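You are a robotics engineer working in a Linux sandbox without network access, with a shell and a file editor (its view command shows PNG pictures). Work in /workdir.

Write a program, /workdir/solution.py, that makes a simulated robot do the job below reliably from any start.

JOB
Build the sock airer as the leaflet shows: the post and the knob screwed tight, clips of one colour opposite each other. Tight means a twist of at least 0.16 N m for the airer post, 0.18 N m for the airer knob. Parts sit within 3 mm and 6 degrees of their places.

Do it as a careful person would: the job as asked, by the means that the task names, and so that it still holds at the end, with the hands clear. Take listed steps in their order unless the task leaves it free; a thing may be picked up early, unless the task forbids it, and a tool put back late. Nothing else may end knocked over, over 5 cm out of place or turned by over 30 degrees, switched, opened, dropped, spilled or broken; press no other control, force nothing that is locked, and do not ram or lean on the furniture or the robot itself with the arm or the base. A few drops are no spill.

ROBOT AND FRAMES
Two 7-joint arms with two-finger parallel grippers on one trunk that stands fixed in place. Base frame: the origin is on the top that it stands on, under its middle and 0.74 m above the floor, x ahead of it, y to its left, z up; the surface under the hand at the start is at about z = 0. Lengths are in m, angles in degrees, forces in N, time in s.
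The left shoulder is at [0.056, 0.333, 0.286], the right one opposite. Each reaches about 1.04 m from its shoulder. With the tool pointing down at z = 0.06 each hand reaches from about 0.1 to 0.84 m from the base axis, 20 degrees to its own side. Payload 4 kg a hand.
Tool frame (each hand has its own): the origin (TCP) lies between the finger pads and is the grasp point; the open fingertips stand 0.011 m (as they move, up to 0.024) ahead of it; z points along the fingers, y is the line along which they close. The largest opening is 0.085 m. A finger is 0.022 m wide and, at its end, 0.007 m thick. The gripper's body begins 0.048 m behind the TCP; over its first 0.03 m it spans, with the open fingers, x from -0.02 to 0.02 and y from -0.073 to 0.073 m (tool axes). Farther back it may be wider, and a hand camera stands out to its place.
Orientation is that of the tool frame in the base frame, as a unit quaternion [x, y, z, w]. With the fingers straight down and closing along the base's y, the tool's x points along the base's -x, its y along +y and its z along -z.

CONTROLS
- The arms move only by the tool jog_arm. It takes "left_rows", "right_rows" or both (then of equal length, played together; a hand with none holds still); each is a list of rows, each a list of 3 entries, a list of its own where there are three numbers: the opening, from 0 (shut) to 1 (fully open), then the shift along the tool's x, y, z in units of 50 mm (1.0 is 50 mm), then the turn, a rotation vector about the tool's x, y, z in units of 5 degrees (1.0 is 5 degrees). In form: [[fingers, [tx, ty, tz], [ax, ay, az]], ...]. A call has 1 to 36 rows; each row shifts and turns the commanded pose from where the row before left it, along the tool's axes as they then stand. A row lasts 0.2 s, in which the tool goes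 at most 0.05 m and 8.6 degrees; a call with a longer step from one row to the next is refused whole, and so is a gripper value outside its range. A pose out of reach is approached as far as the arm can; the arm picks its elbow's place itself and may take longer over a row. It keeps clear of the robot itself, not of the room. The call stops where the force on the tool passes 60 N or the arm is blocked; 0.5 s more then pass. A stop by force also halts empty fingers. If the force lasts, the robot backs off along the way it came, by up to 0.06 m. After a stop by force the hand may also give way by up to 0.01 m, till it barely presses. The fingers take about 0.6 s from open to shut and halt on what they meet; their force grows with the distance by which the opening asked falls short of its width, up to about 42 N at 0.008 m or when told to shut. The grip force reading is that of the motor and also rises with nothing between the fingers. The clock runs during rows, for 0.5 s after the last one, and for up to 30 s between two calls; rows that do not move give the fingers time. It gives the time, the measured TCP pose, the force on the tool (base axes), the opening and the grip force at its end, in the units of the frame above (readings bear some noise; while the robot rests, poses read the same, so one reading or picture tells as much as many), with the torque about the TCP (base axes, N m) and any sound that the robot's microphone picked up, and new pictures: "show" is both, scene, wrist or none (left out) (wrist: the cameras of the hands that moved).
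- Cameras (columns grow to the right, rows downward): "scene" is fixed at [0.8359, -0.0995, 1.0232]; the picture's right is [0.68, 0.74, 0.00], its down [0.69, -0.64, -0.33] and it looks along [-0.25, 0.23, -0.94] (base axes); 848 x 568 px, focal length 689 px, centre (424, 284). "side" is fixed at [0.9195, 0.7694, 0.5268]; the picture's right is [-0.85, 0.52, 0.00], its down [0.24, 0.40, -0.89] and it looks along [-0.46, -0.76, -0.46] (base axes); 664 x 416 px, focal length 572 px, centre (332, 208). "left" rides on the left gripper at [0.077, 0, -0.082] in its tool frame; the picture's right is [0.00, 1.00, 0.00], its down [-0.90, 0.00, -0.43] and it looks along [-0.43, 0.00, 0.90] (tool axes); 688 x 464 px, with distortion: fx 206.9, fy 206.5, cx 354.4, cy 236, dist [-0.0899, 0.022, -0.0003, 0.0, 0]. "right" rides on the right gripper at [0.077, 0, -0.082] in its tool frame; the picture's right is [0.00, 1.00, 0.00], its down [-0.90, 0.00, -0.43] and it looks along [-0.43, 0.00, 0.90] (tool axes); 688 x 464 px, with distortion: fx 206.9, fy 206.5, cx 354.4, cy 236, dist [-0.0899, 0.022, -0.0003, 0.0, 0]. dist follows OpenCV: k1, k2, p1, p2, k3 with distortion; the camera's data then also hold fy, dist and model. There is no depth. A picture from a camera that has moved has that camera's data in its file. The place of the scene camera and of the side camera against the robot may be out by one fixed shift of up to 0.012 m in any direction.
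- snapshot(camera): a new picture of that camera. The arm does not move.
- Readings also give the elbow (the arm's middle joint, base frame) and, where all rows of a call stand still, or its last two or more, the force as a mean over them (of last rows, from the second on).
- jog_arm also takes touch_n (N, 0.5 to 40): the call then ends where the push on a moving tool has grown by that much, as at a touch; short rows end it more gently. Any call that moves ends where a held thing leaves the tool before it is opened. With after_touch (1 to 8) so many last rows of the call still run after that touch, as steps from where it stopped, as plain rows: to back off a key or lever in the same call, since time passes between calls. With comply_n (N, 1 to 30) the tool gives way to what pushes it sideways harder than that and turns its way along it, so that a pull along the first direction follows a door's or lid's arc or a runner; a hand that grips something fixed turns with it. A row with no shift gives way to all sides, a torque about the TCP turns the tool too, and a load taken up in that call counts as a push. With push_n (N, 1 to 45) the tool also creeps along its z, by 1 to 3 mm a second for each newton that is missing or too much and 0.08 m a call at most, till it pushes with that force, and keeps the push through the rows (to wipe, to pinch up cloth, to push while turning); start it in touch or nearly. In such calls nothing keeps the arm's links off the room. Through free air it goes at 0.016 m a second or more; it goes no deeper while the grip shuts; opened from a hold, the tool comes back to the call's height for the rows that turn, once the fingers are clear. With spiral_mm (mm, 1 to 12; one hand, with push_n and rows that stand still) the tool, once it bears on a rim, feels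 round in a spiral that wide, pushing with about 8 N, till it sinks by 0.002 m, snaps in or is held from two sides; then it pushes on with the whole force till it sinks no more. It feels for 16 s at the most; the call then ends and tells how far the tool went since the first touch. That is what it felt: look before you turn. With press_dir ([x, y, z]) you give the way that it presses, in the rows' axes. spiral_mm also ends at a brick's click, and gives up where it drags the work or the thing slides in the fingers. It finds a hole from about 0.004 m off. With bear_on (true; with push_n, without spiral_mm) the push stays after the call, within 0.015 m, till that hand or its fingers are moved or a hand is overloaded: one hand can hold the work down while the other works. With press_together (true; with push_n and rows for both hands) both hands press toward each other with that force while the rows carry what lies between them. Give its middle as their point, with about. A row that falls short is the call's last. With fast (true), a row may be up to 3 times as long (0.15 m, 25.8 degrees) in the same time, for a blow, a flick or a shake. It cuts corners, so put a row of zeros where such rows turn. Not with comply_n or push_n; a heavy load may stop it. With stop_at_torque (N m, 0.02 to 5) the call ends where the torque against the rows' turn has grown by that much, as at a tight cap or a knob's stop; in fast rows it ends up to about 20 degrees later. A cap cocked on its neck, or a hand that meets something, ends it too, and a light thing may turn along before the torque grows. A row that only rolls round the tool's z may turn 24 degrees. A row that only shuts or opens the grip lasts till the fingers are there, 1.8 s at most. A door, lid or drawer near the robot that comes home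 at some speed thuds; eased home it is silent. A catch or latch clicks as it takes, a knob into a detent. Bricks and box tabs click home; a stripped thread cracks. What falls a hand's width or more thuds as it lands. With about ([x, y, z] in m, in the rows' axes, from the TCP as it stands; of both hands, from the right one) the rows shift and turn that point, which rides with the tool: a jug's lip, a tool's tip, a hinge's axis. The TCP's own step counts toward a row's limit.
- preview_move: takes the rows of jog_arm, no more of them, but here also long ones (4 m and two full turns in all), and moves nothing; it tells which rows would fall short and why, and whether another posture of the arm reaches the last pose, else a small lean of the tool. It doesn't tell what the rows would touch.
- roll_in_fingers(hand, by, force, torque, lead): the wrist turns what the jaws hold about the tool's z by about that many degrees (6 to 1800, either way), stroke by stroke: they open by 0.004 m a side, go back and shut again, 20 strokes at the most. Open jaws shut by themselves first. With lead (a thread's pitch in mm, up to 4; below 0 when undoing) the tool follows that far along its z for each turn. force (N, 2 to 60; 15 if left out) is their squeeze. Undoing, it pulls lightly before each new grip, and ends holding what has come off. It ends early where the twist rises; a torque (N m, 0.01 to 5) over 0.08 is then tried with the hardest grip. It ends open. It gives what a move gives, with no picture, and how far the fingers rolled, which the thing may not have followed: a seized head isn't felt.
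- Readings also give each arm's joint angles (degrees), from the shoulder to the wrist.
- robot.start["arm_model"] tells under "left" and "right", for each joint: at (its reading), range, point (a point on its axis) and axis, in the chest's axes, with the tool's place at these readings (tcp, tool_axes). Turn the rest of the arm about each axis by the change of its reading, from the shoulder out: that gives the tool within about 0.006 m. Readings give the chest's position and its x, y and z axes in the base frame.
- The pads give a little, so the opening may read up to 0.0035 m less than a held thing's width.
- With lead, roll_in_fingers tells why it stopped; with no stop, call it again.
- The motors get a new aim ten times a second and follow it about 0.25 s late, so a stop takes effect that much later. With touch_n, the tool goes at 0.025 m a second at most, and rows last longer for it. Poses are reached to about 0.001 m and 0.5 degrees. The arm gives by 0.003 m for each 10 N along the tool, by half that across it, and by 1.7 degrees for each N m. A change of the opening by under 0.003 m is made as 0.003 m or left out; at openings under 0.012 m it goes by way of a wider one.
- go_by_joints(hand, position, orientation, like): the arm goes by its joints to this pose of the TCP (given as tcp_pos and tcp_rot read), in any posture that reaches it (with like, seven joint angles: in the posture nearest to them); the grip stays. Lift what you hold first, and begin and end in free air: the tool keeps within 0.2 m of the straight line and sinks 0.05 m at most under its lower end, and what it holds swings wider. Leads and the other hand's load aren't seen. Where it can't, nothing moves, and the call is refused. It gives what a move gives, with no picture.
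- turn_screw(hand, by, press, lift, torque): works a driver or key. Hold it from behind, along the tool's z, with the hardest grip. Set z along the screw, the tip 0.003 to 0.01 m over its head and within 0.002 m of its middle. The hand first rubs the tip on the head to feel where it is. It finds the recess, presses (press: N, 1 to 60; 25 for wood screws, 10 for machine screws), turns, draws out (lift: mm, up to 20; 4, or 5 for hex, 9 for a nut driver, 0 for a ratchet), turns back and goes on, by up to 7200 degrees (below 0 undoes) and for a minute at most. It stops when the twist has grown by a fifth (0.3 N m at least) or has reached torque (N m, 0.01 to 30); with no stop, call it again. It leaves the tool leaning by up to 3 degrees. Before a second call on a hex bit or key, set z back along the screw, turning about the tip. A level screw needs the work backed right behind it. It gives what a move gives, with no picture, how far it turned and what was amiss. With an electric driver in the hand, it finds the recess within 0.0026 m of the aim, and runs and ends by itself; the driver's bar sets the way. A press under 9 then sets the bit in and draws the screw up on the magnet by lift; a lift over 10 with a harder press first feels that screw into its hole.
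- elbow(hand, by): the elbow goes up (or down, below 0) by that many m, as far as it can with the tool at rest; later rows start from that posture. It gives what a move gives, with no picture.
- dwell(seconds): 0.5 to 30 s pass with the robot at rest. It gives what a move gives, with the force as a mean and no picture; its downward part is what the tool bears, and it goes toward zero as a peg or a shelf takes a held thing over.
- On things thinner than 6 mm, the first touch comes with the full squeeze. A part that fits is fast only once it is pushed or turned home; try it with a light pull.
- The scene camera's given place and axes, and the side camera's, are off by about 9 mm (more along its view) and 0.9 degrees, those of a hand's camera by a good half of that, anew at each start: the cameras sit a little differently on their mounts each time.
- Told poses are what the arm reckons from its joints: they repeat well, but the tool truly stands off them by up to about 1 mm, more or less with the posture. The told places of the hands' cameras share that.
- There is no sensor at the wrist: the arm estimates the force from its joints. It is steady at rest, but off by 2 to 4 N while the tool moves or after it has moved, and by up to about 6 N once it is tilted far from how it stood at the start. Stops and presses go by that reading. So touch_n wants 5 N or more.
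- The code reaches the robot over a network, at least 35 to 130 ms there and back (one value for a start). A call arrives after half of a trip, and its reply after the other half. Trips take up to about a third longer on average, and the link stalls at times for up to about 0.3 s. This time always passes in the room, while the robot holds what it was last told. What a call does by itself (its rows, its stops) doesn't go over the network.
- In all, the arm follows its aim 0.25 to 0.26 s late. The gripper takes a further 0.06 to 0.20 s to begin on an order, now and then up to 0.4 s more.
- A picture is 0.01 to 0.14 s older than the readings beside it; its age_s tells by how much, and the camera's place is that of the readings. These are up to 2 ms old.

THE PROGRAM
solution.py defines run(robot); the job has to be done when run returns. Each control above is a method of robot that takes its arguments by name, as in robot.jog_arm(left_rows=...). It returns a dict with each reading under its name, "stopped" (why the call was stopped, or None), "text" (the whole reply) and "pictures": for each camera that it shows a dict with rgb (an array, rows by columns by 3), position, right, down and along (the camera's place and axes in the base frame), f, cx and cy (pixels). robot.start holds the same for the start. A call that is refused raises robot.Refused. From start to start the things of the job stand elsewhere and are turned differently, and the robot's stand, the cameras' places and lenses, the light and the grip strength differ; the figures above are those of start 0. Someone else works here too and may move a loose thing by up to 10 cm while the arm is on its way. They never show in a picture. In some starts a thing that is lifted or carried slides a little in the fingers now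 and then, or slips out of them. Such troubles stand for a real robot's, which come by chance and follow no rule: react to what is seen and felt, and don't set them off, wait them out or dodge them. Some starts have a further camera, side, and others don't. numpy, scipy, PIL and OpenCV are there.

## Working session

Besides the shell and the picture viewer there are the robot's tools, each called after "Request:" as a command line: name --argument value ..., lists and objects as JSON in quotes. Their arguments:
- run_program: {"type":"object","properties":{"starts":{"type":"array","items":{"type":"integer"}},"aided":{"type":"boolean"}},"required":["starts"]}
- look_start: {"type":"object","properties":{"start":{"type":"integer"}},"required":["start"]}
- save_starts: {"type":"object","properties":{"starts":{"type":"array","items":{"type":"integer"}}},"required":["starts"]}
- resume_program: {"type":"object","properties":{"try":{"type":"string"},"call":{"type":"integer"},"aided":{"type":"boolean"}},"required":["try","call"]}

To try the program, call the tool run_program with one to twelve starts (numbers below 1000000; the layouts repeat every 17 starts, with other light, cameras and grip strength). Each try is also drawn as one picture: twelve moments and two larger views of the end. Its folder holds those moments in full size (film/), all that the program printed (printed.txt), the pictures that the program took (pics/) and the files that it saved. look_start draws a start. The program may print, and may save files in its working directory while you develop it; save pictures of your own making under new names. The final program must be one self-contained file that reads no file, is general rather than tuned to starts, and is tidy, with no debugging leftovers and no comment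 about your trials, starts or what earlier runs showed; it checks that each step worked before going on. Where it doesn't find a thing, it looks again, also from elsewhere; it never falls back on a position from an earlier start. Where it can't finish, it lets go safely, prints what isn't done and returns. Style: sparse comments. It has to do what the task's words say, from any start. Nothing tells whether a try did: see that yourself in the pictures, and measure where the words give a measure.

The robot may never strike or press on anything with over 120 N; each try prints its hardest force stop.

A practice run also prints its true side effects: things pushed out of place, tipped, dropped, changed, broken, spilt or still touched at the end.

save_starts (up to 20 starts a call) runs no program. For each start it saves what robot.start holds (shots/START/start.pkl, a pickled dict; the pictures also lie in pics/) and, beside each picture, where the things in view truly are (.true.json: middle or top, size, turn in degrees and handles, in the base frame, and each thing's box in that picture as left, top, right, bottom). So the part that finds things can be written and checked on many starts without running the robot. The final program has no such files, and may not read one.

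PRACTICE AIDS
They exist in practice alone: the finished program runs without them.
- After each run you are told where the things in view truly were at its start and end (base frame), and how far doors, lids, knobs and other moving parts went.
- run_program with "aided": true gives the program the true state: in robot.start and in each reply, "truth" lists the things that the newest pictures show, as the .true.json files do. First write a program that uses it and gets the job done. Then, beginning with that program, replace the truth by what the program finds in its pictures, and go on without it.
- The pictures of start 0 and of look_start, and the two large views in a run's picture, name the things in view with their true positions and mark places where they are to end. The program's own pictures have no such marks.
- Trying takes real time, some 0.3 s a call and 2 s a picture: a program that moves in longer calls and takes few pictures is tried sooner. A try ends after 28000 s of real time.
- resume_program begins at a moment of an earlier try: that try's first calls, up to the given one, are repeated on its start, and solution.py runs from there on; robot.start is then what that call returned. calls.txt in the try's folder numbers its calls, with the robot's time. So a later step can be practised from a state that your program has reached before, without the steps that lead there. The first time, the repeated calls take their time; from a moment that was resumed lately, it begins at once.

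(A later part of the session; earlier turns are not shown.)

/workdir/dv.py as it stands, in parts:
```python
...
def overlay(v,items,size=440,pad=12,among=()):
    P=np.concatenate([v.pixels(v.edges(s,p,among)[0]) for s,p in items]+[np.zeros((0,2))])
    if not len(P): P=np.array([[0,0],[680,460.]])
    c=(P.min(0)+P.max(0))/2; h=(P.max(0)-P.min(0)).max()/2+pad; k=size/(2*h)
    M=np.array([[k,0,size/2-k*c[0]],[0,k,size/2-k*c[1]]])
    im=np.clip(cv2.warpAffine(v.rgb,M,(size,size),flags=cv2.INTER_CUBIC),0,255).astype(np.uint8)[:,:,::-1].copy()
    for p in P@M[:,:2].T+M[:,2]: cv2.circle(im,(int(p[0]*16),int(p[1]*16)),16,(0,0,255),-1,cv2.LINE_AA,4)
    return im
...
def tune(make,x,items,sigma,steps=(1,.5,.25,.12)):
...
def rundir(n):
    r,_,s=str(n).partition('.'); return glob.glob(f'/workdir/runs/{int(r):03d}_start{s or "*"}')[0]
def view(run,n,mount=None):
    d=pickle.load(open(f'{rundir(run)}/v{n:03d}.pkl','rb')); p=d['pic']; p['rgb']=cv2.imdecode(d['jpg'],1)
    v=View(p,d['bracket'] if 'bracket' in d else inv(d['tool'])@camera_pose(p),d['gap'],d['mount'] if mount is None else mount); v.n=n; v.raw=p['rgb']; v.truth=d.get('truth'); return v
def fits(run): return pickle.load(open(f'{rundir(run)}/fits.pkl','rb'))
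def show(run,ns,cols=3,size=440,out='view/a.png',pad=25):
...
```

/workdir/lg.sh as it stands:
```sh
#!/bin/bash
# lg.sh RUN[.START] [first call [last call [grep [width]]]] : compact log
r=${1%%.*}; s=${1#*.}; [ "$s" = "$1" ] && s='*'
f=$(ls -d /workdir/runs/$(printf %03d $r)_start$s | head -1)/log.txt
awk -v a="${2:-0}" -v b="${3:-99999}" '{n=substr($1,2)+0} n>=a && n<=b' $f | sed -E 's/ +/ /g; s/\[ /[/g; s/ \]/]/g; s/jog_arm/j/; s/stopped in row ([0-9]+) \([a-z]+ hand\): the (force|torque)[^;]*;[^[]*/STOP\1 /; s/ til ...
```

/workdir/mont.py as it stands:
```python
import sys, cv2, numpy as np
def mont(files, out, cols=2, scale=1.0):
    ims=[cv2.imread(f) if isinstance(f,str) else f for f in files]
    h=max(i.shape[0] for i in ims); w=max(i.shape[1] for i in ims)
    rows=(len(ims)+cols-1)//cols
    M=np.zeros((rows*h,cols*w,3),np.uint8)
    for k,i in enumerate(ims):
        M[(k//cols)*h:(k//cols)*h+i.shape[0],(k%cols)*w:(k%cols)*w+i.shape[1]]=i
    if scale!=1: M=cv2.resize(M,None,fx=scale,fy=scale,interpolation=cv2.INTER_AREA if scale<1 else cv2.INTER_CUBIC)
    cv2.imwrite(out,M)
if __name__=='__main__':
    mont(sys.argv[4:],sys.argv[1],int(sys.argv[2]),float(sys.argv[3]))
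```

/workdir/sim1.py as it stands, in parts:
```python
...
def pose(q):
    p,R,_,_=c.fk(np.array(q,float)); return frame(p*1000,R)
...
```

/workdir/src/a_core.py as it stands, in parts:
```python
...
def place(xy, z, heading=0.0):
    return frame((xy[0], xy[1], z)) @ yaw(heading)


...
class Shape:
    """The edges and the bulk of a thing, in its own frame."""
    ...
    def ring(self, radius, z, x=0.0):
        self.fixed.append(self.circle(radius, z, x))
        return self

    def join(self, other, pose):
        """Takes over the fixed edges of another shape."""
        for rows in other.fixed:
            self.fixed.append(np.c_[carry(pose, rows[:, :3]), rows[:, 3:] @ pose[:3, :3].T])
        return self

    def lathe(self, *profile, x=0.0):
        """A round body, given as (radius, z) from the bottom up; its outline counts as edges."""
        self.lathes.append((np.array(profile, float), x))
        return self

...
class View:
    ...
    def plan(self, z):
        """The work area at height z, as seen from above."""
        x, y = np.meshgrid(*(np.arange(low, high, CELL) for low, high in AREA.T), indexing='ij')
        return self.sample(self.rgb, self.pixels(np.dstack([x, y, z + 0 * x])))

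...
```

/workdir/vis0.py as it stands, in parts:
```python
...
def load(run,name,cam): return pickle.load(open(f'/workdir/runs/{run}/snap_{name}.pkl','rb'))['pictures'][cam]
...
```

View /workdir/view/a.png

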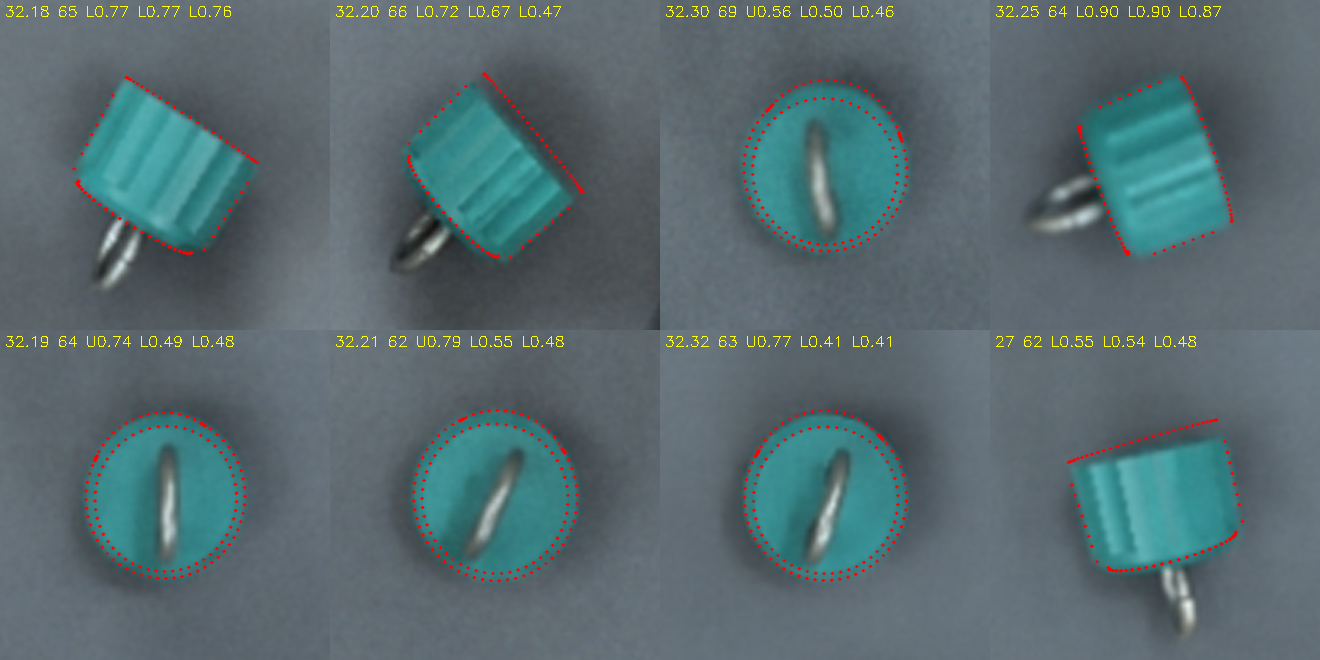

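```bash
cd /workdir; ./lg.sh 32.20 478 497 'fit|NOTE|STOP|left the|STEP|thud' 150; echo; ./lg.sh 32.25 205 238 'fit|NOTE|STOP|left the|STEP|thud|push' 170;  echo; ./lg.sh 32.25 366 376 'fit|NOTE|STOP|left the|STEP|thud|push' 150; echo; ./lg.sh 32.19 298 318 'fit|NOTE|STOP|left the|STEP|thud' 150
```

```text
[478 t905 p85] fit CLIP [85] 0.84 [455.32 87.63 152.92] tilt 0.49 hd 87.49 d [0.23 -0.69 -0.03 -0.44 -0.21 -0.01]
[478 t905 p85] fit CLIP [85] 0.84 [455.34 87.63 152.96] tilt 0.52 hd 87.49 d [0.23 -0.71 0.01 -0.45 -0.24 -0.01]
[478 t905 p85] fit CROSS [85] 0.86 [466.58 -14.64 -0.03] hd 7.26 d [0.27 0.34 -0.03 0. 0. -0.01]
[478 t905 p85] fit CROSS [84, 85] 0.88 [466.49 -14.72 -0.17] hd 7.26 d [-0.11 -0.07 -0.17 0. 0. -0.01]
[478 t905 p85] NOTE off [0.01 -0.88 -0.23 -0.46 -0.19 -0.14]
[484 t925 p86] fit CLIP [86] 0.77 [455.03 86.31 83.6] tilt 0.43 hd 87.92 d [-0.27 0.17 0.19 0.13 0.23 -0.01]
[484 t925 p86] fit CLIP [86] 0.79 [454.97 85.99 83.92] tilt 0.46 hd 87.91 d [-0.59 0.22 0.51 0.15 0.29 -0.02]
[484 t925 p86] NOTE depth 1.44 [0.09 -0.9] 0.43
[489 t929 p87] fit CLIP [87] 0.79 [455.54 87.5 86.52] tilt 1.14 hd 89.56 d [-0.12 -1.11 4.37 -0.61 -0.97 1.63]
[489 t929 p87] NOTE TROUBLE the part does not sit in its place
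[495 t935 p88] fit CROSS [88] 0.82 [466.75 -14.91 -0.12] hd 7.22 d [0.24 -0.22 -0.12 0. 0. -0.04]
[495 t935 p88] fit CLIP [88] 0.80 [454.69 87.14 86.07] tilt 0.88 hd 96.75 d [-0.32 0.12 3.93 -0.06 -0.88 -0.01]
[495 t935 p88] STEP 15 hanging clip 3

[210 t411 p39] fit ARM [39] 0.84 [484.9 -61.73 195.] tilt 0.21 hd 96.43 d [0.22 0.35 -0.33 -0.03 -0.1 0.19]
[210 t411 p39] fit ARM [39] 0.85 [484.9 -61.72 194.91] tilt 0.24 hd 96.42 d [0.24 0.35 -0.42 -0.03 -0.13 0.19]
[210 t411 p39] fit HUB [39] 0.86 [477.7 -4.76 118.05] hd 5.38 d [0.38 -1.47 0.05 0. 0. -0.7]
[215 t418 p40] fit ARM [40] 0.90 [474.84 13.1 142.89] tilt 0.21 hd 95.07 d [0.08 0.23 0.25 -0.02 -0.23 -0.26]
[215 t418 p40] fit HUB [40] 0.79 [477.62 -4.59 118.09] hd 7.83 d [-0.07 0.17 0.09 0. 0. 2.45]
[215 t418 p40] fit HUB [39, 40] 0.73 [477.66 -4.51 118.45] hd 5.89 d [0.06 0.07 0.45 0. 0. -1.94]
[215 t418 p40] NOTE off [-0.19 1. -0.11 0.21 -0.02 -0.82]
[218 t427 p40] j l 16 {'touch_n': 6} [476. 17.3 180.1] F [0.2, 3.6, 0.3] Tz 0.14 w 12.70 q [36 35 -1 82 0 63 -133] STOP4 
[220 t428 p41] fit ARM [41] 0.88 [475.92 13.02 135.93] tilt 0.23 hd 96.00 d [0.04 -0.05 -0.12 -0.05 -0.11 -0.05]
[220 t428 p41] NOTE depth 15.94 [0.24 -0.48] 0.23
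[221 t446 p41] j l 5 {'push_n': 8, 'spiral_mm': 2.5} [473.3 19.8 163.3] F [8.3, -1.7, 8.1] Tz 0.24 w 12.70 q [36 35 0 86 -1 59 -129] 
[221 t446 p41] NOTE spiral None
[223 t448 p42] fit ARM [42] 0.86 [473.64 14.24 119.37] tilt 1.69 hd 92.79 d [-0.52 0.03 0.34 -0.02 0.9 0.02]
[223 t448 p42] NOTE depth -0.76 [-2.65 1.91] 1.69
[229 t454 p43] fit ARM [43] 0.12 [475.66 13.67 118.6] tilt 0.26 hd 94.03 d [0.28 0.14 -1.4 -0.13 0.22 1.24]
[229 t454 p43] NOTE TROUBLE the part does not sit in its place
[236 t462 p44] fit HUB [44] 0.68 [476.98 -3.65 117.83] hd 17.41 d [-0.59 0.93 -0.17 0. 0. 11.52]
[236 t462 p44] fit ARM [44] 0.91 [471.39 12.96 116.62] tilt 2.32 hd 107.42 d [-0.48 0.36 -3.38 -0.13 2.32 0.02]
[236 t462 p44] STEP 7 setting arm 3

[370 t678 p68] fit KNOB [68] 0.44 [478.19 -4.4 160.06] tilt 0.28 hd 110.10 d [0.42 0.29 -0.94 -0.24 -0.15 -0.]
[370 t678 p68] NOTE TROUBLE the part does not sit in its place
[375 t685 p69] fit DISC [69] 0.77 [477.54 -5.27 149.38] hd 17.68 d [-1.19 -0.23 0.68 0. 0. 0.]
[375 t685 p69] fit KNOB [69] 0.56 [477.78 -4.81 160.94] tilt 0.48 hd 17.67 d [0.37 0.36 -0.06 -0.36 0.32 -0.]
[375 t685 p69] STEP 11 screwing the knob tight

[305 t546 p57] fit DISC [57] 0.82 [400.24 35.21 194.83] tilt 0.41 hd -8.06 d [0.26 0.34 -0.02 0.29 -0.3 0.]
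[305 t546 p57] fit DISC [57] 0.82 [400.3 35.15 194.94] tilt 0.51 hd -8.06 d [0.33 0.3 0.08 0.2 -0.45 0.]
[305 t546 p57] fit HUB [57] 0.88 [459.86 -13.48 117.73] hd 6.54 d [-0.76 -0.33 -0.27 0. 0. -0.07]
[309 t553 p58] fit DISC [58] 0.87 [459.64 -14.3 177.53] tilt 0.34 hd -8.56 d [-0.02 -0.12 0.4 -0.05 -0.14 -0.]
[309 t553 p58] fit HUB [58] 0.41 [463.64 -15.35 118.03] hd 6.34 d [3.54 -2.28 0.03 0. 0. -0.2]
[309 t553 p58] NOTE TROUBLE the airer is not where it was
[317 t561 p59] fit DISC [59] 0.79 [399.18 34.06 194.82] tilt 0.30 hd -8.30 d [0.08 0.06 -0.17 0.05 -0.1 0.]
[317 t561 p59] fit DISC [59] 0.79 [399.17 34.08 194.75] tilt 0.31 hd -8.30 d [0.06 0.08 -0.24 0.05 -0.08 0.]
[317 t561 p59] fit HUB [59] 0.87 [459.77 -13.52 117.8] hd 6.55 d [-0.09 -0.02 -0.2 0. 0. 0.01]
```

```bash
cd /workdir; python3 - <<'EOF'
from dv import *
import cv2
ims=[]
for run,ns in (('32.20',[87]),('32.25',[42,43,68]),('32.19',[57,58])):
    show(run,ns,len(ns),420,'view/t.png'); im=cv2.imread('view/t.png'); ims+=[im[:,420*i:420*(i+1)] for i in range(len(ns))]
mont(ims,'view/a.png',3)
EOF
```

```text
(no output)
```

View /workdir/view/a.png

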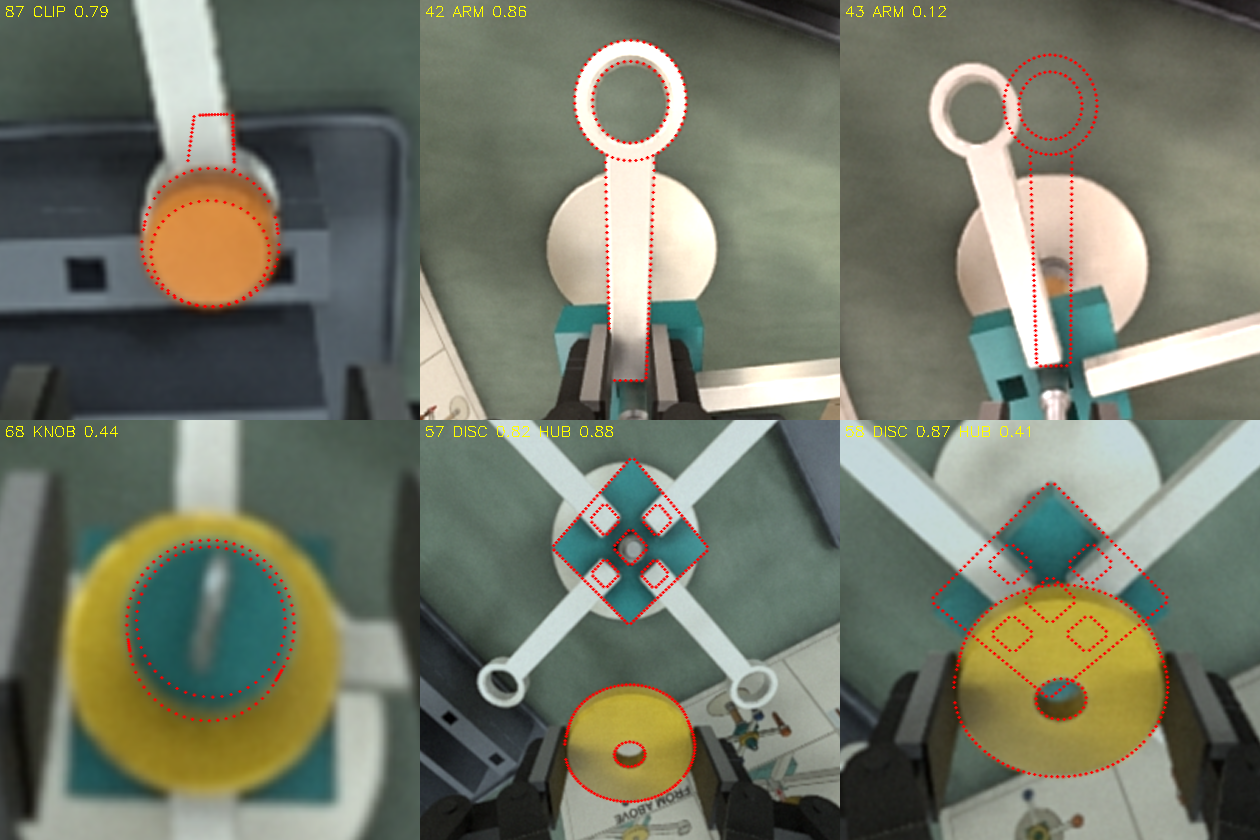

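```bash
cd /workdir; cat > t_bal.py <<'EOF'
from dv import *
def old(top):
    g=top[(top[:,1]>top[:,0])&(top[:,1]>1.01*top[:,2])&(top[:,1]>45)]; return np.median(g,axis=0)
def new(top,pc=80,w=.07):
    lit=top[top.min(1)>35]; green=np.log(lit)@(-1,2,-1)
    return np.median(lit[np.abs(green-np.percentile(green,pc))<w],axis=0)
for run in ('32.18','32.25','32.30','32.21','32.32','27'):
    R={}
    for n in range(1,98,3):
        d=pickle.load(open(f'{rundir(run)}/v{n:03d}.pkl','rb')); v=view(run,n); v.rgb=v.raw.astype(np.float32)
        top=cv2.blur(v.plan(0),(3,3))[30:220:2,::2].reshape(-1,3)
        R.setdefault(d['side'],[]).append([np.r_[np.log(c[[0,2]]/c[1]),np.log(c[1])] for c in (old(top),new(top),new(top,70),new(top,90))])
    for k,a in R.items(): a=np.array(a); print(run,k,np.median(a[:,1],0),'| range',' '.join(str(np.ptp(a[:,i],axis=0)) for i in range(4)))
EOF
python3 t_bal.py
```

```text
32.18 right [-0.1  -0.18  4.76] | range [0.04 0.03 0.26] [0.02 0.02 0.27] [0.02 0.02 0.27] [0.02 0.02 0.27]
32.18 left [-0.02 -0.17  4.96] | range [0.06 0.02 0.38] [0.03 0.03 0.39] [0.07 0.04 0.83] [0.03 0.03 0.39]
32.25 right [-0.08 -0.15  4.49] | range [0.02 0.01 0.13] [0.02 0.01 0.12] [0.02 0.01 0.12] [0.02 0.01 0.13]
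32.25 left [ 0.02 -0.2   4.48] | range [0.7  0.14 0.52] [0.04 0.04 0.48] [0.02 0.04 0.48] [0.21 0.16 0.48]
32.30 right [-0.14 -0.11  4.85] | range [0.02 0.01 0.16] [0.03 0.03 0.16] [0.03 0.03 0.16] [0.03 0.02 0.16]
32.30 left [-0.09 -0.13  4.83] | range [0.03 0.02 0.4 ] [0.01 0.03 0.39] [0.01 0.03 0.39] [0.01 0.03 0.39]
32.21 right [-0.08 -0.14  4.95] | range [0.01 0.02 0.19] [0.01 0.02 0.19] [0.01 0.01 0.19] [0.01 0.02 0.19]
32.21 left [-0.1  -0.13  4.87] | range [0.01 0.02 0.35] [0.01 0.03 0.34] [0.01 0.03 0.34] [0.01 0.03 0.34]
32.32 right [-0.12 -0.12  4.89] | range [0.02 0.01 0.11] [0.15 0.04 0.2 ] [0.09 0.18 0.61] [0.02 0.01 0.11]
32.32 left [-0.1  -0.12  4.9 ] | range [0.01 0.01 0.28] [0.02 0.02 0.29] [0.02 0.02 0.29] [0.01 0.02 0.29]
27 right [-0.18 -0.09  4.68] | range [0.03 0.01 0.13] [0.02 0.02 0.19] [0.02 0.02 0.19] [0.02 0.02 0.19]
27 left [-0.16 -0.1   4.61] | range [0.02 0.02 0.24] [0.02 0.02 0.28] [0.02 0.02 0.28] [0.02 0.02 0.28]
```

```bash
cd /workdir; cat > t_cap.py <<'EOF'
from dv import *
items=[]
for run in ('32.18','32.20','32.30','32.21','32.32'):
    F=[f for f in fits(run) if f[0]=='CAP' and f[3]>.8]; V={}
    for f in F:
        n=f[1][0]; v=V.setdefault(n,view(run,n))
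        if v.pose[2,3]<260: items.append((place(f[2][:2,3],8),[v]))
    for f in [f for f in fits(run) if f[0]=='CLIP' and abs(f[4][2,3]-82)<.6 and abs(f[4][2,2]-1)<1e-9][:3]:
        items.append((place(f[2][:2,3],82),[view(run,f[1][0])]))
print(len(items))
items=items[::2]
make=lambda r0,z0,r1,z1,r2,z2,r3:Shape().lathe((r0,66),(r1,z1),(r1,z2),(r3,78)).ring(r2,78+z0)
x,P=tune(make,[12.7,0,13,68.7,11,74.5,11],items,(3,3,0,0,0,0),(.5,.25))
mont([overlay(i[1][0],[(make(*x),p)],260,8) for i,p in list(zip(items,P))[:10]],'view/a.png',5)
EOF
python3 t_cap.py
```

```text
35
0.5 [13.2  0.5 13.  70.2 11.5 75.5 11. ] 0.409
0.25 [12.95  0.75 13.   70.7  11.5  75.5  11.  ] 0.422
```

View /workdir/view/a.png

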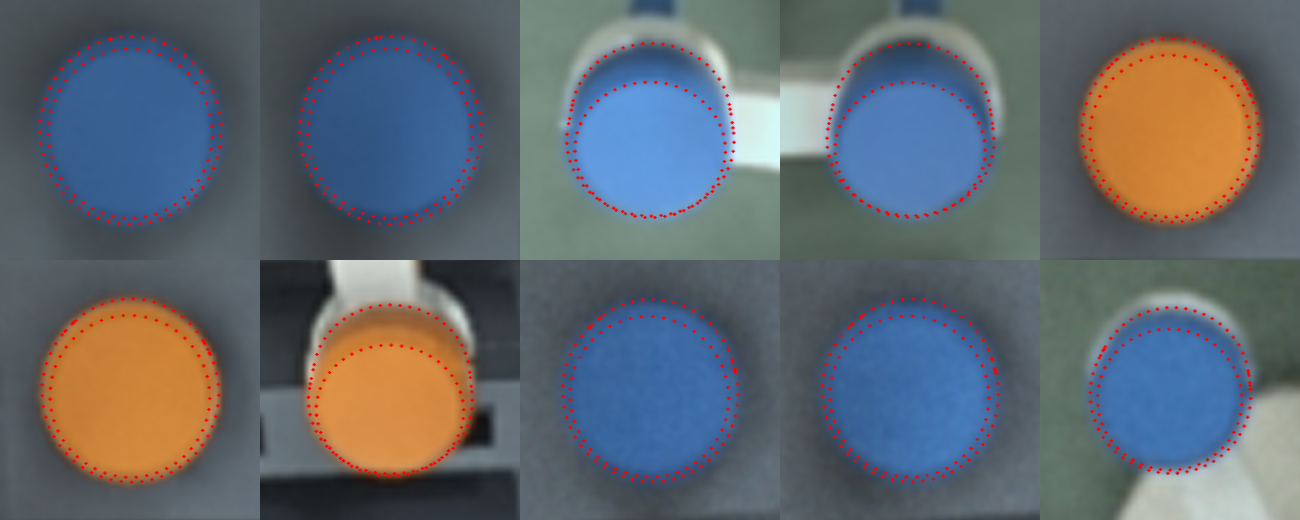

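```bash
cd /workdir; ls; wc -l src/*.py dev.py
```

```text
__pycache__
cal0.py
cal1.py
dev.py
devlib.py
dv.py
fix0_left.npy
fix0_right.npy
kin.py
lay.py
lg.sh
m0_right.npy
mont.py
pics
runs
shots
sim1.py
solution.py
src
src_v1
start0
t_bal.py
t_cap.py
tru.py
view
vis0.py
  369 src/a_core.py
   36 src/b_parts.py
  207 src/c_hand.py
  118 src/d_find.py
  443 src/e_job.py
   78 dev.py
 1251 total
```

```bash
cd /workdir; cat src/a_core.py
```

```text
"""Builds the sock airer. Lengths are in mm, angles in degrees, poses are 4x4 matrices."""
import itertools
from functools import partial

import cv2
import numpy as np
from scipy.spatial.transform import Rotation

inv = np.linalg.inv
norm = np.linalg.norm


class Trouble(Exception):
    """A step did not work out."""


# ---------------------------------------------------------------- geometry

def frame(at, axes=np.eye(3)):
    pose = np.eye(4)
    pose[:3, :3], pose[:3, 3] = axes, at
    return pose


def shift(x=0.0, y=0.0, z=0.0):
    return frame((x, y, z))


def twist(six):
    return frame(six[:3], Rotation.from_rotvec(np.radians(six[3:])).as_matrix())


def untwist(pose):
    return np.r_[pose[:3, 3], np.degrees(Rotation.from_matrix(pose[:3, :3]).as_rotvec())]


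def yaw(angle):
    return twist([0, 0, 0, 0, 0, angle])


def pitch(angle):
    return twist([0, 0, 0, 0, angle, 0])


def place(xy, z, heading=0.0):
    return frame((xy[0], xy[1], z)) @ yaw(heading)


def carry(pose, points):
    return np.asarray(points) @ pose[:3, :3].T + pose[:3, 3]


def bearing(vector):
    return np.degrees(np.arctan2(vector[1], vector[0]))


def wrap(angle, period=360):
    return (angle + period / 2) % period - period / 2


def tilt(pose):
    return np.degrees(np.arccos(np.clip(pose[2, 2], -1, 1)))


def pointing(at, heading, lean=0.0):
    """Tool pose with the fingers down; the camera trails the heading and a lean raises it."""
    return frame(at) @ yaw(heading) @ pitch(180 + lean)


# ---------------------------------------------------------------- shapes

class Shape:
    """The edges and the bulk of a thing, in its own frame."""

    def __init__(self):
        self.fixed, self.lathes, self.boxes = [np.zeros((0, 6))], [], []

    def line(self, start, end, step=2.0):
        start, run = np.array(start, float), np.subtract(end, start)
        count = max(2, int(norm(run) / step))
        along = np.linspace(1.5, norm(run) - 1.5, count)[:, None] / norm(run)
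        self.fixed.append(np.c_[start + along * run, np.tile(run / norm(run), (count, 1))])
        return self

    def loop(self, corners):
        for start, end in zip(corners, corners[1:] + corners[:1]):
            self.line(start, end)
        return self

    def square(self, x, y, z, half):
        return self.loop([(x + a * half, y + b * half, z) for a, b in ((1, 1), (-1, 1), (-1, -1), (1, -1))])

    @staticmethod
    def circle(radius, z, x=0.0):
        turn = np.linspace(0, 2 * np.pi, int(np.clip(4 * radius, 20, 140)), endpoint=False)
        c, s = np.cos(turn), np.sin(turn)
        return np.c_[x + radius * c, radius * s, z + 0 * c, -s, c, 0 * c]

    def ring(self, radius, z, x=0.0):
        self.fixed.append(self.circle(radius, z, x))
        return self

    def join(self, other, pose):
        """Takes over the fixed edges of another shape."""
        for rows in other.fixed:
            self.fixed.append(np.c_[carry(pose, rows[:, :3]), rows[:, 3:] @ pose[:3, :3].T])
        return self

    def lathe(self, *profile, x=0.0):
        """A round body, given as (radius, z) from the bottom up; its outline counts as edges."""
        self.lathes.append((np.array(profile, float), x))
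        return self

    def box(self, low, high):
        self.boxes.append((np.array(low, float), np.array(high, float)))
        return self

    def outline(self, eye):
        for profile, x in self.lathes:
            off = eye[:2] - (x, 0)
            closed = np.r_[[(0, profile[0, 1])], profile, [(0, profile[-1, 1])]]
            steps = np.diff(closed, axis=0)
            for (radius, z), before, after in zip(profile, steps, steps[1:]):
                rim = self.circle(radius, z, x)
                outward = np.c_[rim[:, 4], -rim[:, 3]] @ off - radius
                facing = [dz * outward - dr * (eye[2] - z) > 0 for dr, dz in (before, after)]
                yield rim[facing[0] != facing[1]]
                if after[1] > 3.5:
                    slope = after[0] / after[1]
                    rise = np.arange(1.5, after[1] - 1, 2.0)
                    r = radius + slope * rise
                    cosine = (r + slope * (eye[2] - z - rise)) / max(norm(off), 1e-6)
                    r, rise, cosine = (v[np.abs(cosine) < 0.98] for v in (r, rise, cosine))
                    for side in (-1, 1):
                        turn = np.arctan2(off[1], off[0]) + side * np.arccos(cosine)
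                        c, s = np.cos(turn), np.sin(turn)
                        yield np.c_[x + r * c, r * s, z + rise, slope * c, slope * s, 1 + 0 * c]

    def edges(self, eye):
        """Points and directions of the edges, as far as the eye's place decides on them."""
        rows = np.concatenate(self.fixed + list(self.outline(eye)))
        return rows[:, :3], rows[:, 3:]

    def contains(self, points, skin=0.25):
        inside = np.zeros(points.shape[:-1], bool)
        for low, high in self.boxes:
            inside |= ((points > low + skin) & (points < high - skin)).all(-1)
        for profile, x in self.lathes:
            limit = np.minimum(*(np.interp(points[..., 2] + dz, profile[:, 1], profile[:, 0], 0, 0)
                                 for dz in (-skin, skin)))
            inside |= np.hypot(points[..., 0] - x, points[..., 1]) < limit - skin
        return inside


def finger_reach(gap):
    """How far the fingertips stand ahead of the TCP."""
    return np.sqrt(57.15 ** 2 - (gap / 2 - 5.6) ** 2) - 32.8


def gripper_shape(gap):
    shape, tip, half = Shape(), finger_reach(gap), gap / 2
    for low, high in ((half - 0.5, half + 9), (-half - 9, -half + 0.5)):
        shape.box((-12, low, -60), (12, high, tip + 0.5))
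    for low, high in ((half + 6, half + 17), (-half - 17, -half - 6)):
        shape.box((-10, low, -60), (10, high, tip - 15))
    for low, high in ((half + 1, half + 40), (-half - 40, -half - 1)):
        shape.box((-20, low, -60), (20, high, tip - 42))
    return shape.box((-22, -75, -130), (22, 75, -47))


# ---------------------------------------------------------------- seeing

TABLE_COLOUR = np.array([100, 120, 108], np.float32)
COLOURS = {  # hue, saturation and value, once the table is balanced to TABLE_COLOUR
    'teal': ((168, 0.33, 25), (196, 1, 999)),
    'yellow': ((46, 0.42, 80), (68, 1, 999)),
    'wood': ((28, 0.30, 70), (46, 0.70, 999)),
    'orange': ((12, 0.42, 70), (44, 1, 999)),
    'blue': ((203, 0.38, 80), (232, 1, 999)),
    'white': ((0, 0, 158), (360, 0.2, 999)),
    'grey': ((172, 0.06, 35), (250, 0.45, 150)),
}
AREA = np.array([(300, -640), (720, 640)])
CELL = 1.5


def camera_pose(picture):
    axes = np.array([picture['right'], picture['down'], picture['along']]).T
    return frame(1000 * np.array(picture['position']), Rotation.from_matrix(axes).as_matrix())


class View:
    """One picture of a hand camera."""

    def __init__(self, picture, bracket, gap, mount):
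        self.told = camera_pose(picture)
        self.pose = self.told @ twist(mount)
        self.depth_doubt = 0 if mount.any() else 15
        self.tool = self.told @ inv(bracket)
        self.screens = [(gripper_shape(gap), self.tool)]
        self.focal = np.array([picture['f'], picture.get('fy', picture['f'])])
        self.centre = np.array([picture['cx'], picture['cy']])
        self.lens = np.array(picture.get('dist', np.zeros(5)), float)
        self.rgb = picture['rgb'].astype(np.float32)
        top = self.plan(0)[30:220:2, ::2].reshape(-1, 3)
        green = top[(top[:, 1] > top[:, 0]) & (top[:, 1] > 1.01 * top[:, 2]) & (top[:, 1] > 45)]
        if len(green) > 200:
            self.rgb *= TABLE_COLOUR / np.median(green, axis=0)
        smooth = cv2.GaussianBlur(self.rgb, (0, 0), 0.6)
        self.dv, self.du = np.gradient(smooth, axis=(0, 1))
        uu, vv, uv = ((a * b).mean(2) for a, b in ((self.du, self.du), (self.dv, self.dv), (self.du, self.dv)))
        size = np.sqrt(uu + vv) + 1e-3
        self.grain = cv2.GaussianBlur(np.dstack([uu - vv, 2 * uv]) / (size * (size + 7))[..., None], (0, 0), 0.7)

    def pixels(self, points):
        seen = (np.asarray(points) - self.pose[:3, 3]) @ self.pose[:3, :3]
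        flat = np.clip(seen[..., :2] / np.maximum(seen[..., 2:], 1.0), -9, 9)
        x, y = flat[..., 0], flat[..., 1]
        k1, k2, p1, p2, k3 = self.lens
        r = x * x + y * y
        gain = 1 + r * (k1 + r * (k2 + r * k3))
        bent = [x * gain + 2 * p1 * x * y + p2 * (r + 2 * x * x), y * gain + p1 * (r + 2 * y * y) + 2 * p2 * x * y]
        return np.stack(bent, -1) * self.focal + self.centre

    def sample(self, image, pixels):
        pixels = np.clip(pixels, -9, 9999).astype(np.float32)
        return cv2.remap(image, pixels[..., 0], pixels[..., 1], cv2.INTER_CUBIC)

    def plan(self, z):
        """The work area at height z, as seen from above."""
        x, y = np.meshgrid(*(np.arange(low, high, CELL) for low, high in AREA.T), indexing='ij')
        return self.sample(self.rgb, self.pixels(np.dstack([x, y, z + 0 * x])))

    @staticmethod
    def coloured(rgb, colour):
        low, high = COLOURS[colour]
        return cv2.inRange(cv2.cvtColor(np.maximum(rgb, 0), cv2.COLOR_RGB2HSV), low, high)

    def blobs(self, colour, z, least, most):
        """Outlines of the patches of this colour and size (mm2) at height z, largest first."""
        mask = self.coloured(cv2.GaussianBlur(self.plan(z), (0, 0), 0.8), colour)
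        mask = cv2.morphologyEx(mask, cv2.MORPH_OPEN, np.ones((2, 2), np.uint8))
        found = cv2.findContours(mask, cv2.RETR_EXTERNAL, cv2.CHAIN_APPROX_NONE)[0]
        found = [c for c in found if least < cv2.contourArea(c) * CELL ** 2 < most]
        found = [AREA[0] + CELL * c[:, 0, ::-1] for c in sorted(found, key=cv2.contourArea, reverse=True)]
        return [outline for outline in found if norm(outline.mean(0) - self.pose[:2, 3]) < 1.1 * (self.pose[2, 3] - z)]

    def visible(self, points, things):
        eye = self.pose[:3, 3]
        ray = eye - points
        length = norm(ray, axis=1)[:, None]
        way = np.minimum(np.r_[0.7, 1.4, 2.2, 3:20:1.3, 20:300:3.0] / length, 1)
        path = points[:, None] + way[..., None] * ray[:, None]
        pixels = self.pixels(points)
        clear = ((pixels > 6) & (pixels < np.array(self.rgb.shape[1::-1]) - 7)).all(1)
        for shape, pose in self.screens + things:
            clear &= ~shape.contains(carry(inv(pose), path)).any(1)
        return clear

    def edges(self, shape, pose, among):
        """The visible edge points of a shape and their normals in the picture."""
        points, along = shape.edges(carry(inv(pose), self.pose[:3, 3]))
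        points, along = carry(pose, points), along @ pose[:3, :3].T
        keep = self.visible(points, [(shape, pose), *among])
        points, along = points[keep], along[keep]
        normal = (self.pixels(points + 0.1 * along) - self.pixels(points))[:, ::-1] * (1, -1)
        return points, normal / (norm(normal, axis=1)[:, None] + 1e-9)

    def trace(self, points, normal, reach):
        """Where the picture's edges lie near these points, their weight, and their bright side."""
        offsets = np.arange(-reach - 1.5, reach + 1.6, 0.25)
        base = self.pixels(points)
        slope = 0
        for aside in (-0.8, 0, 0.8):
            line = (base + aside * normal[:, ::-1] * (1, -1))[:, None] + offsets[:, None] * normal[:, None]
            slope += (self.sample(self.du, line) * normal[:, :1, None]
                      + self.sample(self.dv, line) * normal[:, 1:, None]) / 3
        size = np.sqrt((slope ** 2).mean(2))
        peaks = (size >= np.roll(size, 1, 1)) & (size >= np.roll(size, -1, 1)) & (np.abs(offsets) <= reach)
        merit = size * peaks * np.exp(-(offsets / reach) ** 2)
        best, rows = merit.argmax(1), np.arange(len(points))
        height = size[rows, best] * (merit.max(1) > 0)
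        crest = np.maximum(size - 0.7 * height[:, None], 0) * (np.abs(offsets - offsets[best, None]) < 1.3) + 1e-9
        found = base + ((crest @ offsets) / crest.sum(1))[:, None] * normal
        return found, np.where(height > 2, height / (height + 6), 0), np.sign(slope[rows, best].sum(1))


def oblong(outline):
    """Middle, heading of the long side, length and width of the box round an outline."""
    middle, sides, angle = cv2.minAreaRect(outline.astype(np.float32))
    return np.array(middle), angle + 90 * (sides[0] < sides[1]), max(sides), min(sides)


def search(shape, pose, views, span, about, among=()):
    """The pose within +-span, along and round the axes of about, whose edges the views show best."""
    seen = []
    for view in views:
        points, normal = view.edges(shape, pose, among)
        every = 1 + len(points) // 130
        points, (u, v) = points[::every], normal[::every].T
        if len(points):
            seen.append((view, carry(inv(about), points), np.c_[u * u - v * v, 2 * u * v]))
    if not seen or not np.any(span):
        return pose
    sweep = np.zeros(6)
    for (view, local, _), axis in itertools.product(seen, np.flatnonzero(span)):
        moved = view.pixels(carry(about @ twist(np.eye(6)[axis]), local)) - view.pixels(carry(about, local))
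        sweep[axis] = max(sweep[axis], np.median(norm(moved, axis=1)) * span[axis])
    stride = 1.4
    while np.prod(2 * np.ceil(sweep / stride) + 1) > 20000:
        stride *= 1.1
    counts = np.ceil(sweep / stride).astype(int)
    grid = np.array(list(itertools.product(*(np.linspace(-s, s, 2 * n + 1) for s, n in zip(span, counts)))))
    turns = Rotation.from_rotvec(np.radians(grid[:, 3:])).as_matrix()
    score = -0.02 * ((grid / np.maximum(span, 1e-9)) ** 2).sum(1)
    for view, local, weights in seen:
        for start in range(0, len(grid), 2000):
            part = slice(start, start + 2000)
            moved = local @ turns[part].transpose(0, 2, 1) + grid[part, None, :3]
            grain = view.sample(view.grain, view.pixels(carry(about, moved)))
            score[part] += (grain * weights).sum((1, 2)) / sum(len(s[1]) for s in seen)
    return about @ twist(grid[score.argmax()]) @ inv(about) @ pose


def fit(shape, pose, views, sigma, span=np.zeros(6), about=None, among=(), mount=None):
    """Fits a shape's edges to the views; gives its pose and the share of the edges that are there.

    sigma is how far the pose may be off along and round the axes of about (the shape's own if left out).
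    With mount, the camera's error on its mount is fitted as well, in place.
    """
    about = pose if about is None else about
    sigma, origin = np.array(sigma, float), inv(about) @ pose
    free = np.flatnonzero(sigma)
    six = untwist(inv(about) @ search(shape, pose, views, np.array(span, float), about, among) @ inv(origin))
    state = np.r_[six[free], 0, [] if mount is None else mount]
    spread = np.r_[sigma[free], 0.3, [] if mount is None else [6, 6, 6, 1, 1, 1]]

    def unpack(state):
        six[free] = state[:len(free)]
        if mount is not None:
            mount[:] = state[-6:]
            for view in views:
                view.pose = view.told @ twist(mount)
        return about @ twist(six) @ origin

    def misses(state):
        pose = unpack(state)
        return np.concatenate([((view.pixels(carry(pose, local)) - found) * normal).sum(1) - state[len(free)] * side
                               for view, local, normal, found, side in traced])

    for reach in (3.5, 2.5, 1.5, 1.25):
        pose, traced, weights = unpack(state), [], []
        for view in views:
            points, normal = view.edges(shape, pose, among)
            if len(points):
                found, weight, side = view.trace(points, normal, reach)
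                traced.append((view, carry(inv(pose), points), normal, found, side))
                weights.append(weight)
        if sum(map(len, weights)) < 12:
            return pose, 0.0
        weights, miss = np.concatenate(weights), misses(state)
        slopes = np.array([(misses(state + 0.01 * unit) - miss) / 0.01 for unit in np.eye(len(state))])
        step = np.zeros(len(state))
        for _ in range(8):
            trust = 500 * len(traced) / len(miss) * weights ** 2 / (1 + (4 * (miss + step @ slopes) / reach) ** 2) ** 1.5
            step = -np.linalg.solve((slopes * trust) @ slopes.T + np.diag(spread ** -2),
                                    slopes @ (trust * miss) + state / spread ** 2)
        state = state + step
    return unpack(state), float(np.mean((weights > 0) & (np.abs(misses(state)) < 0.7)))
```

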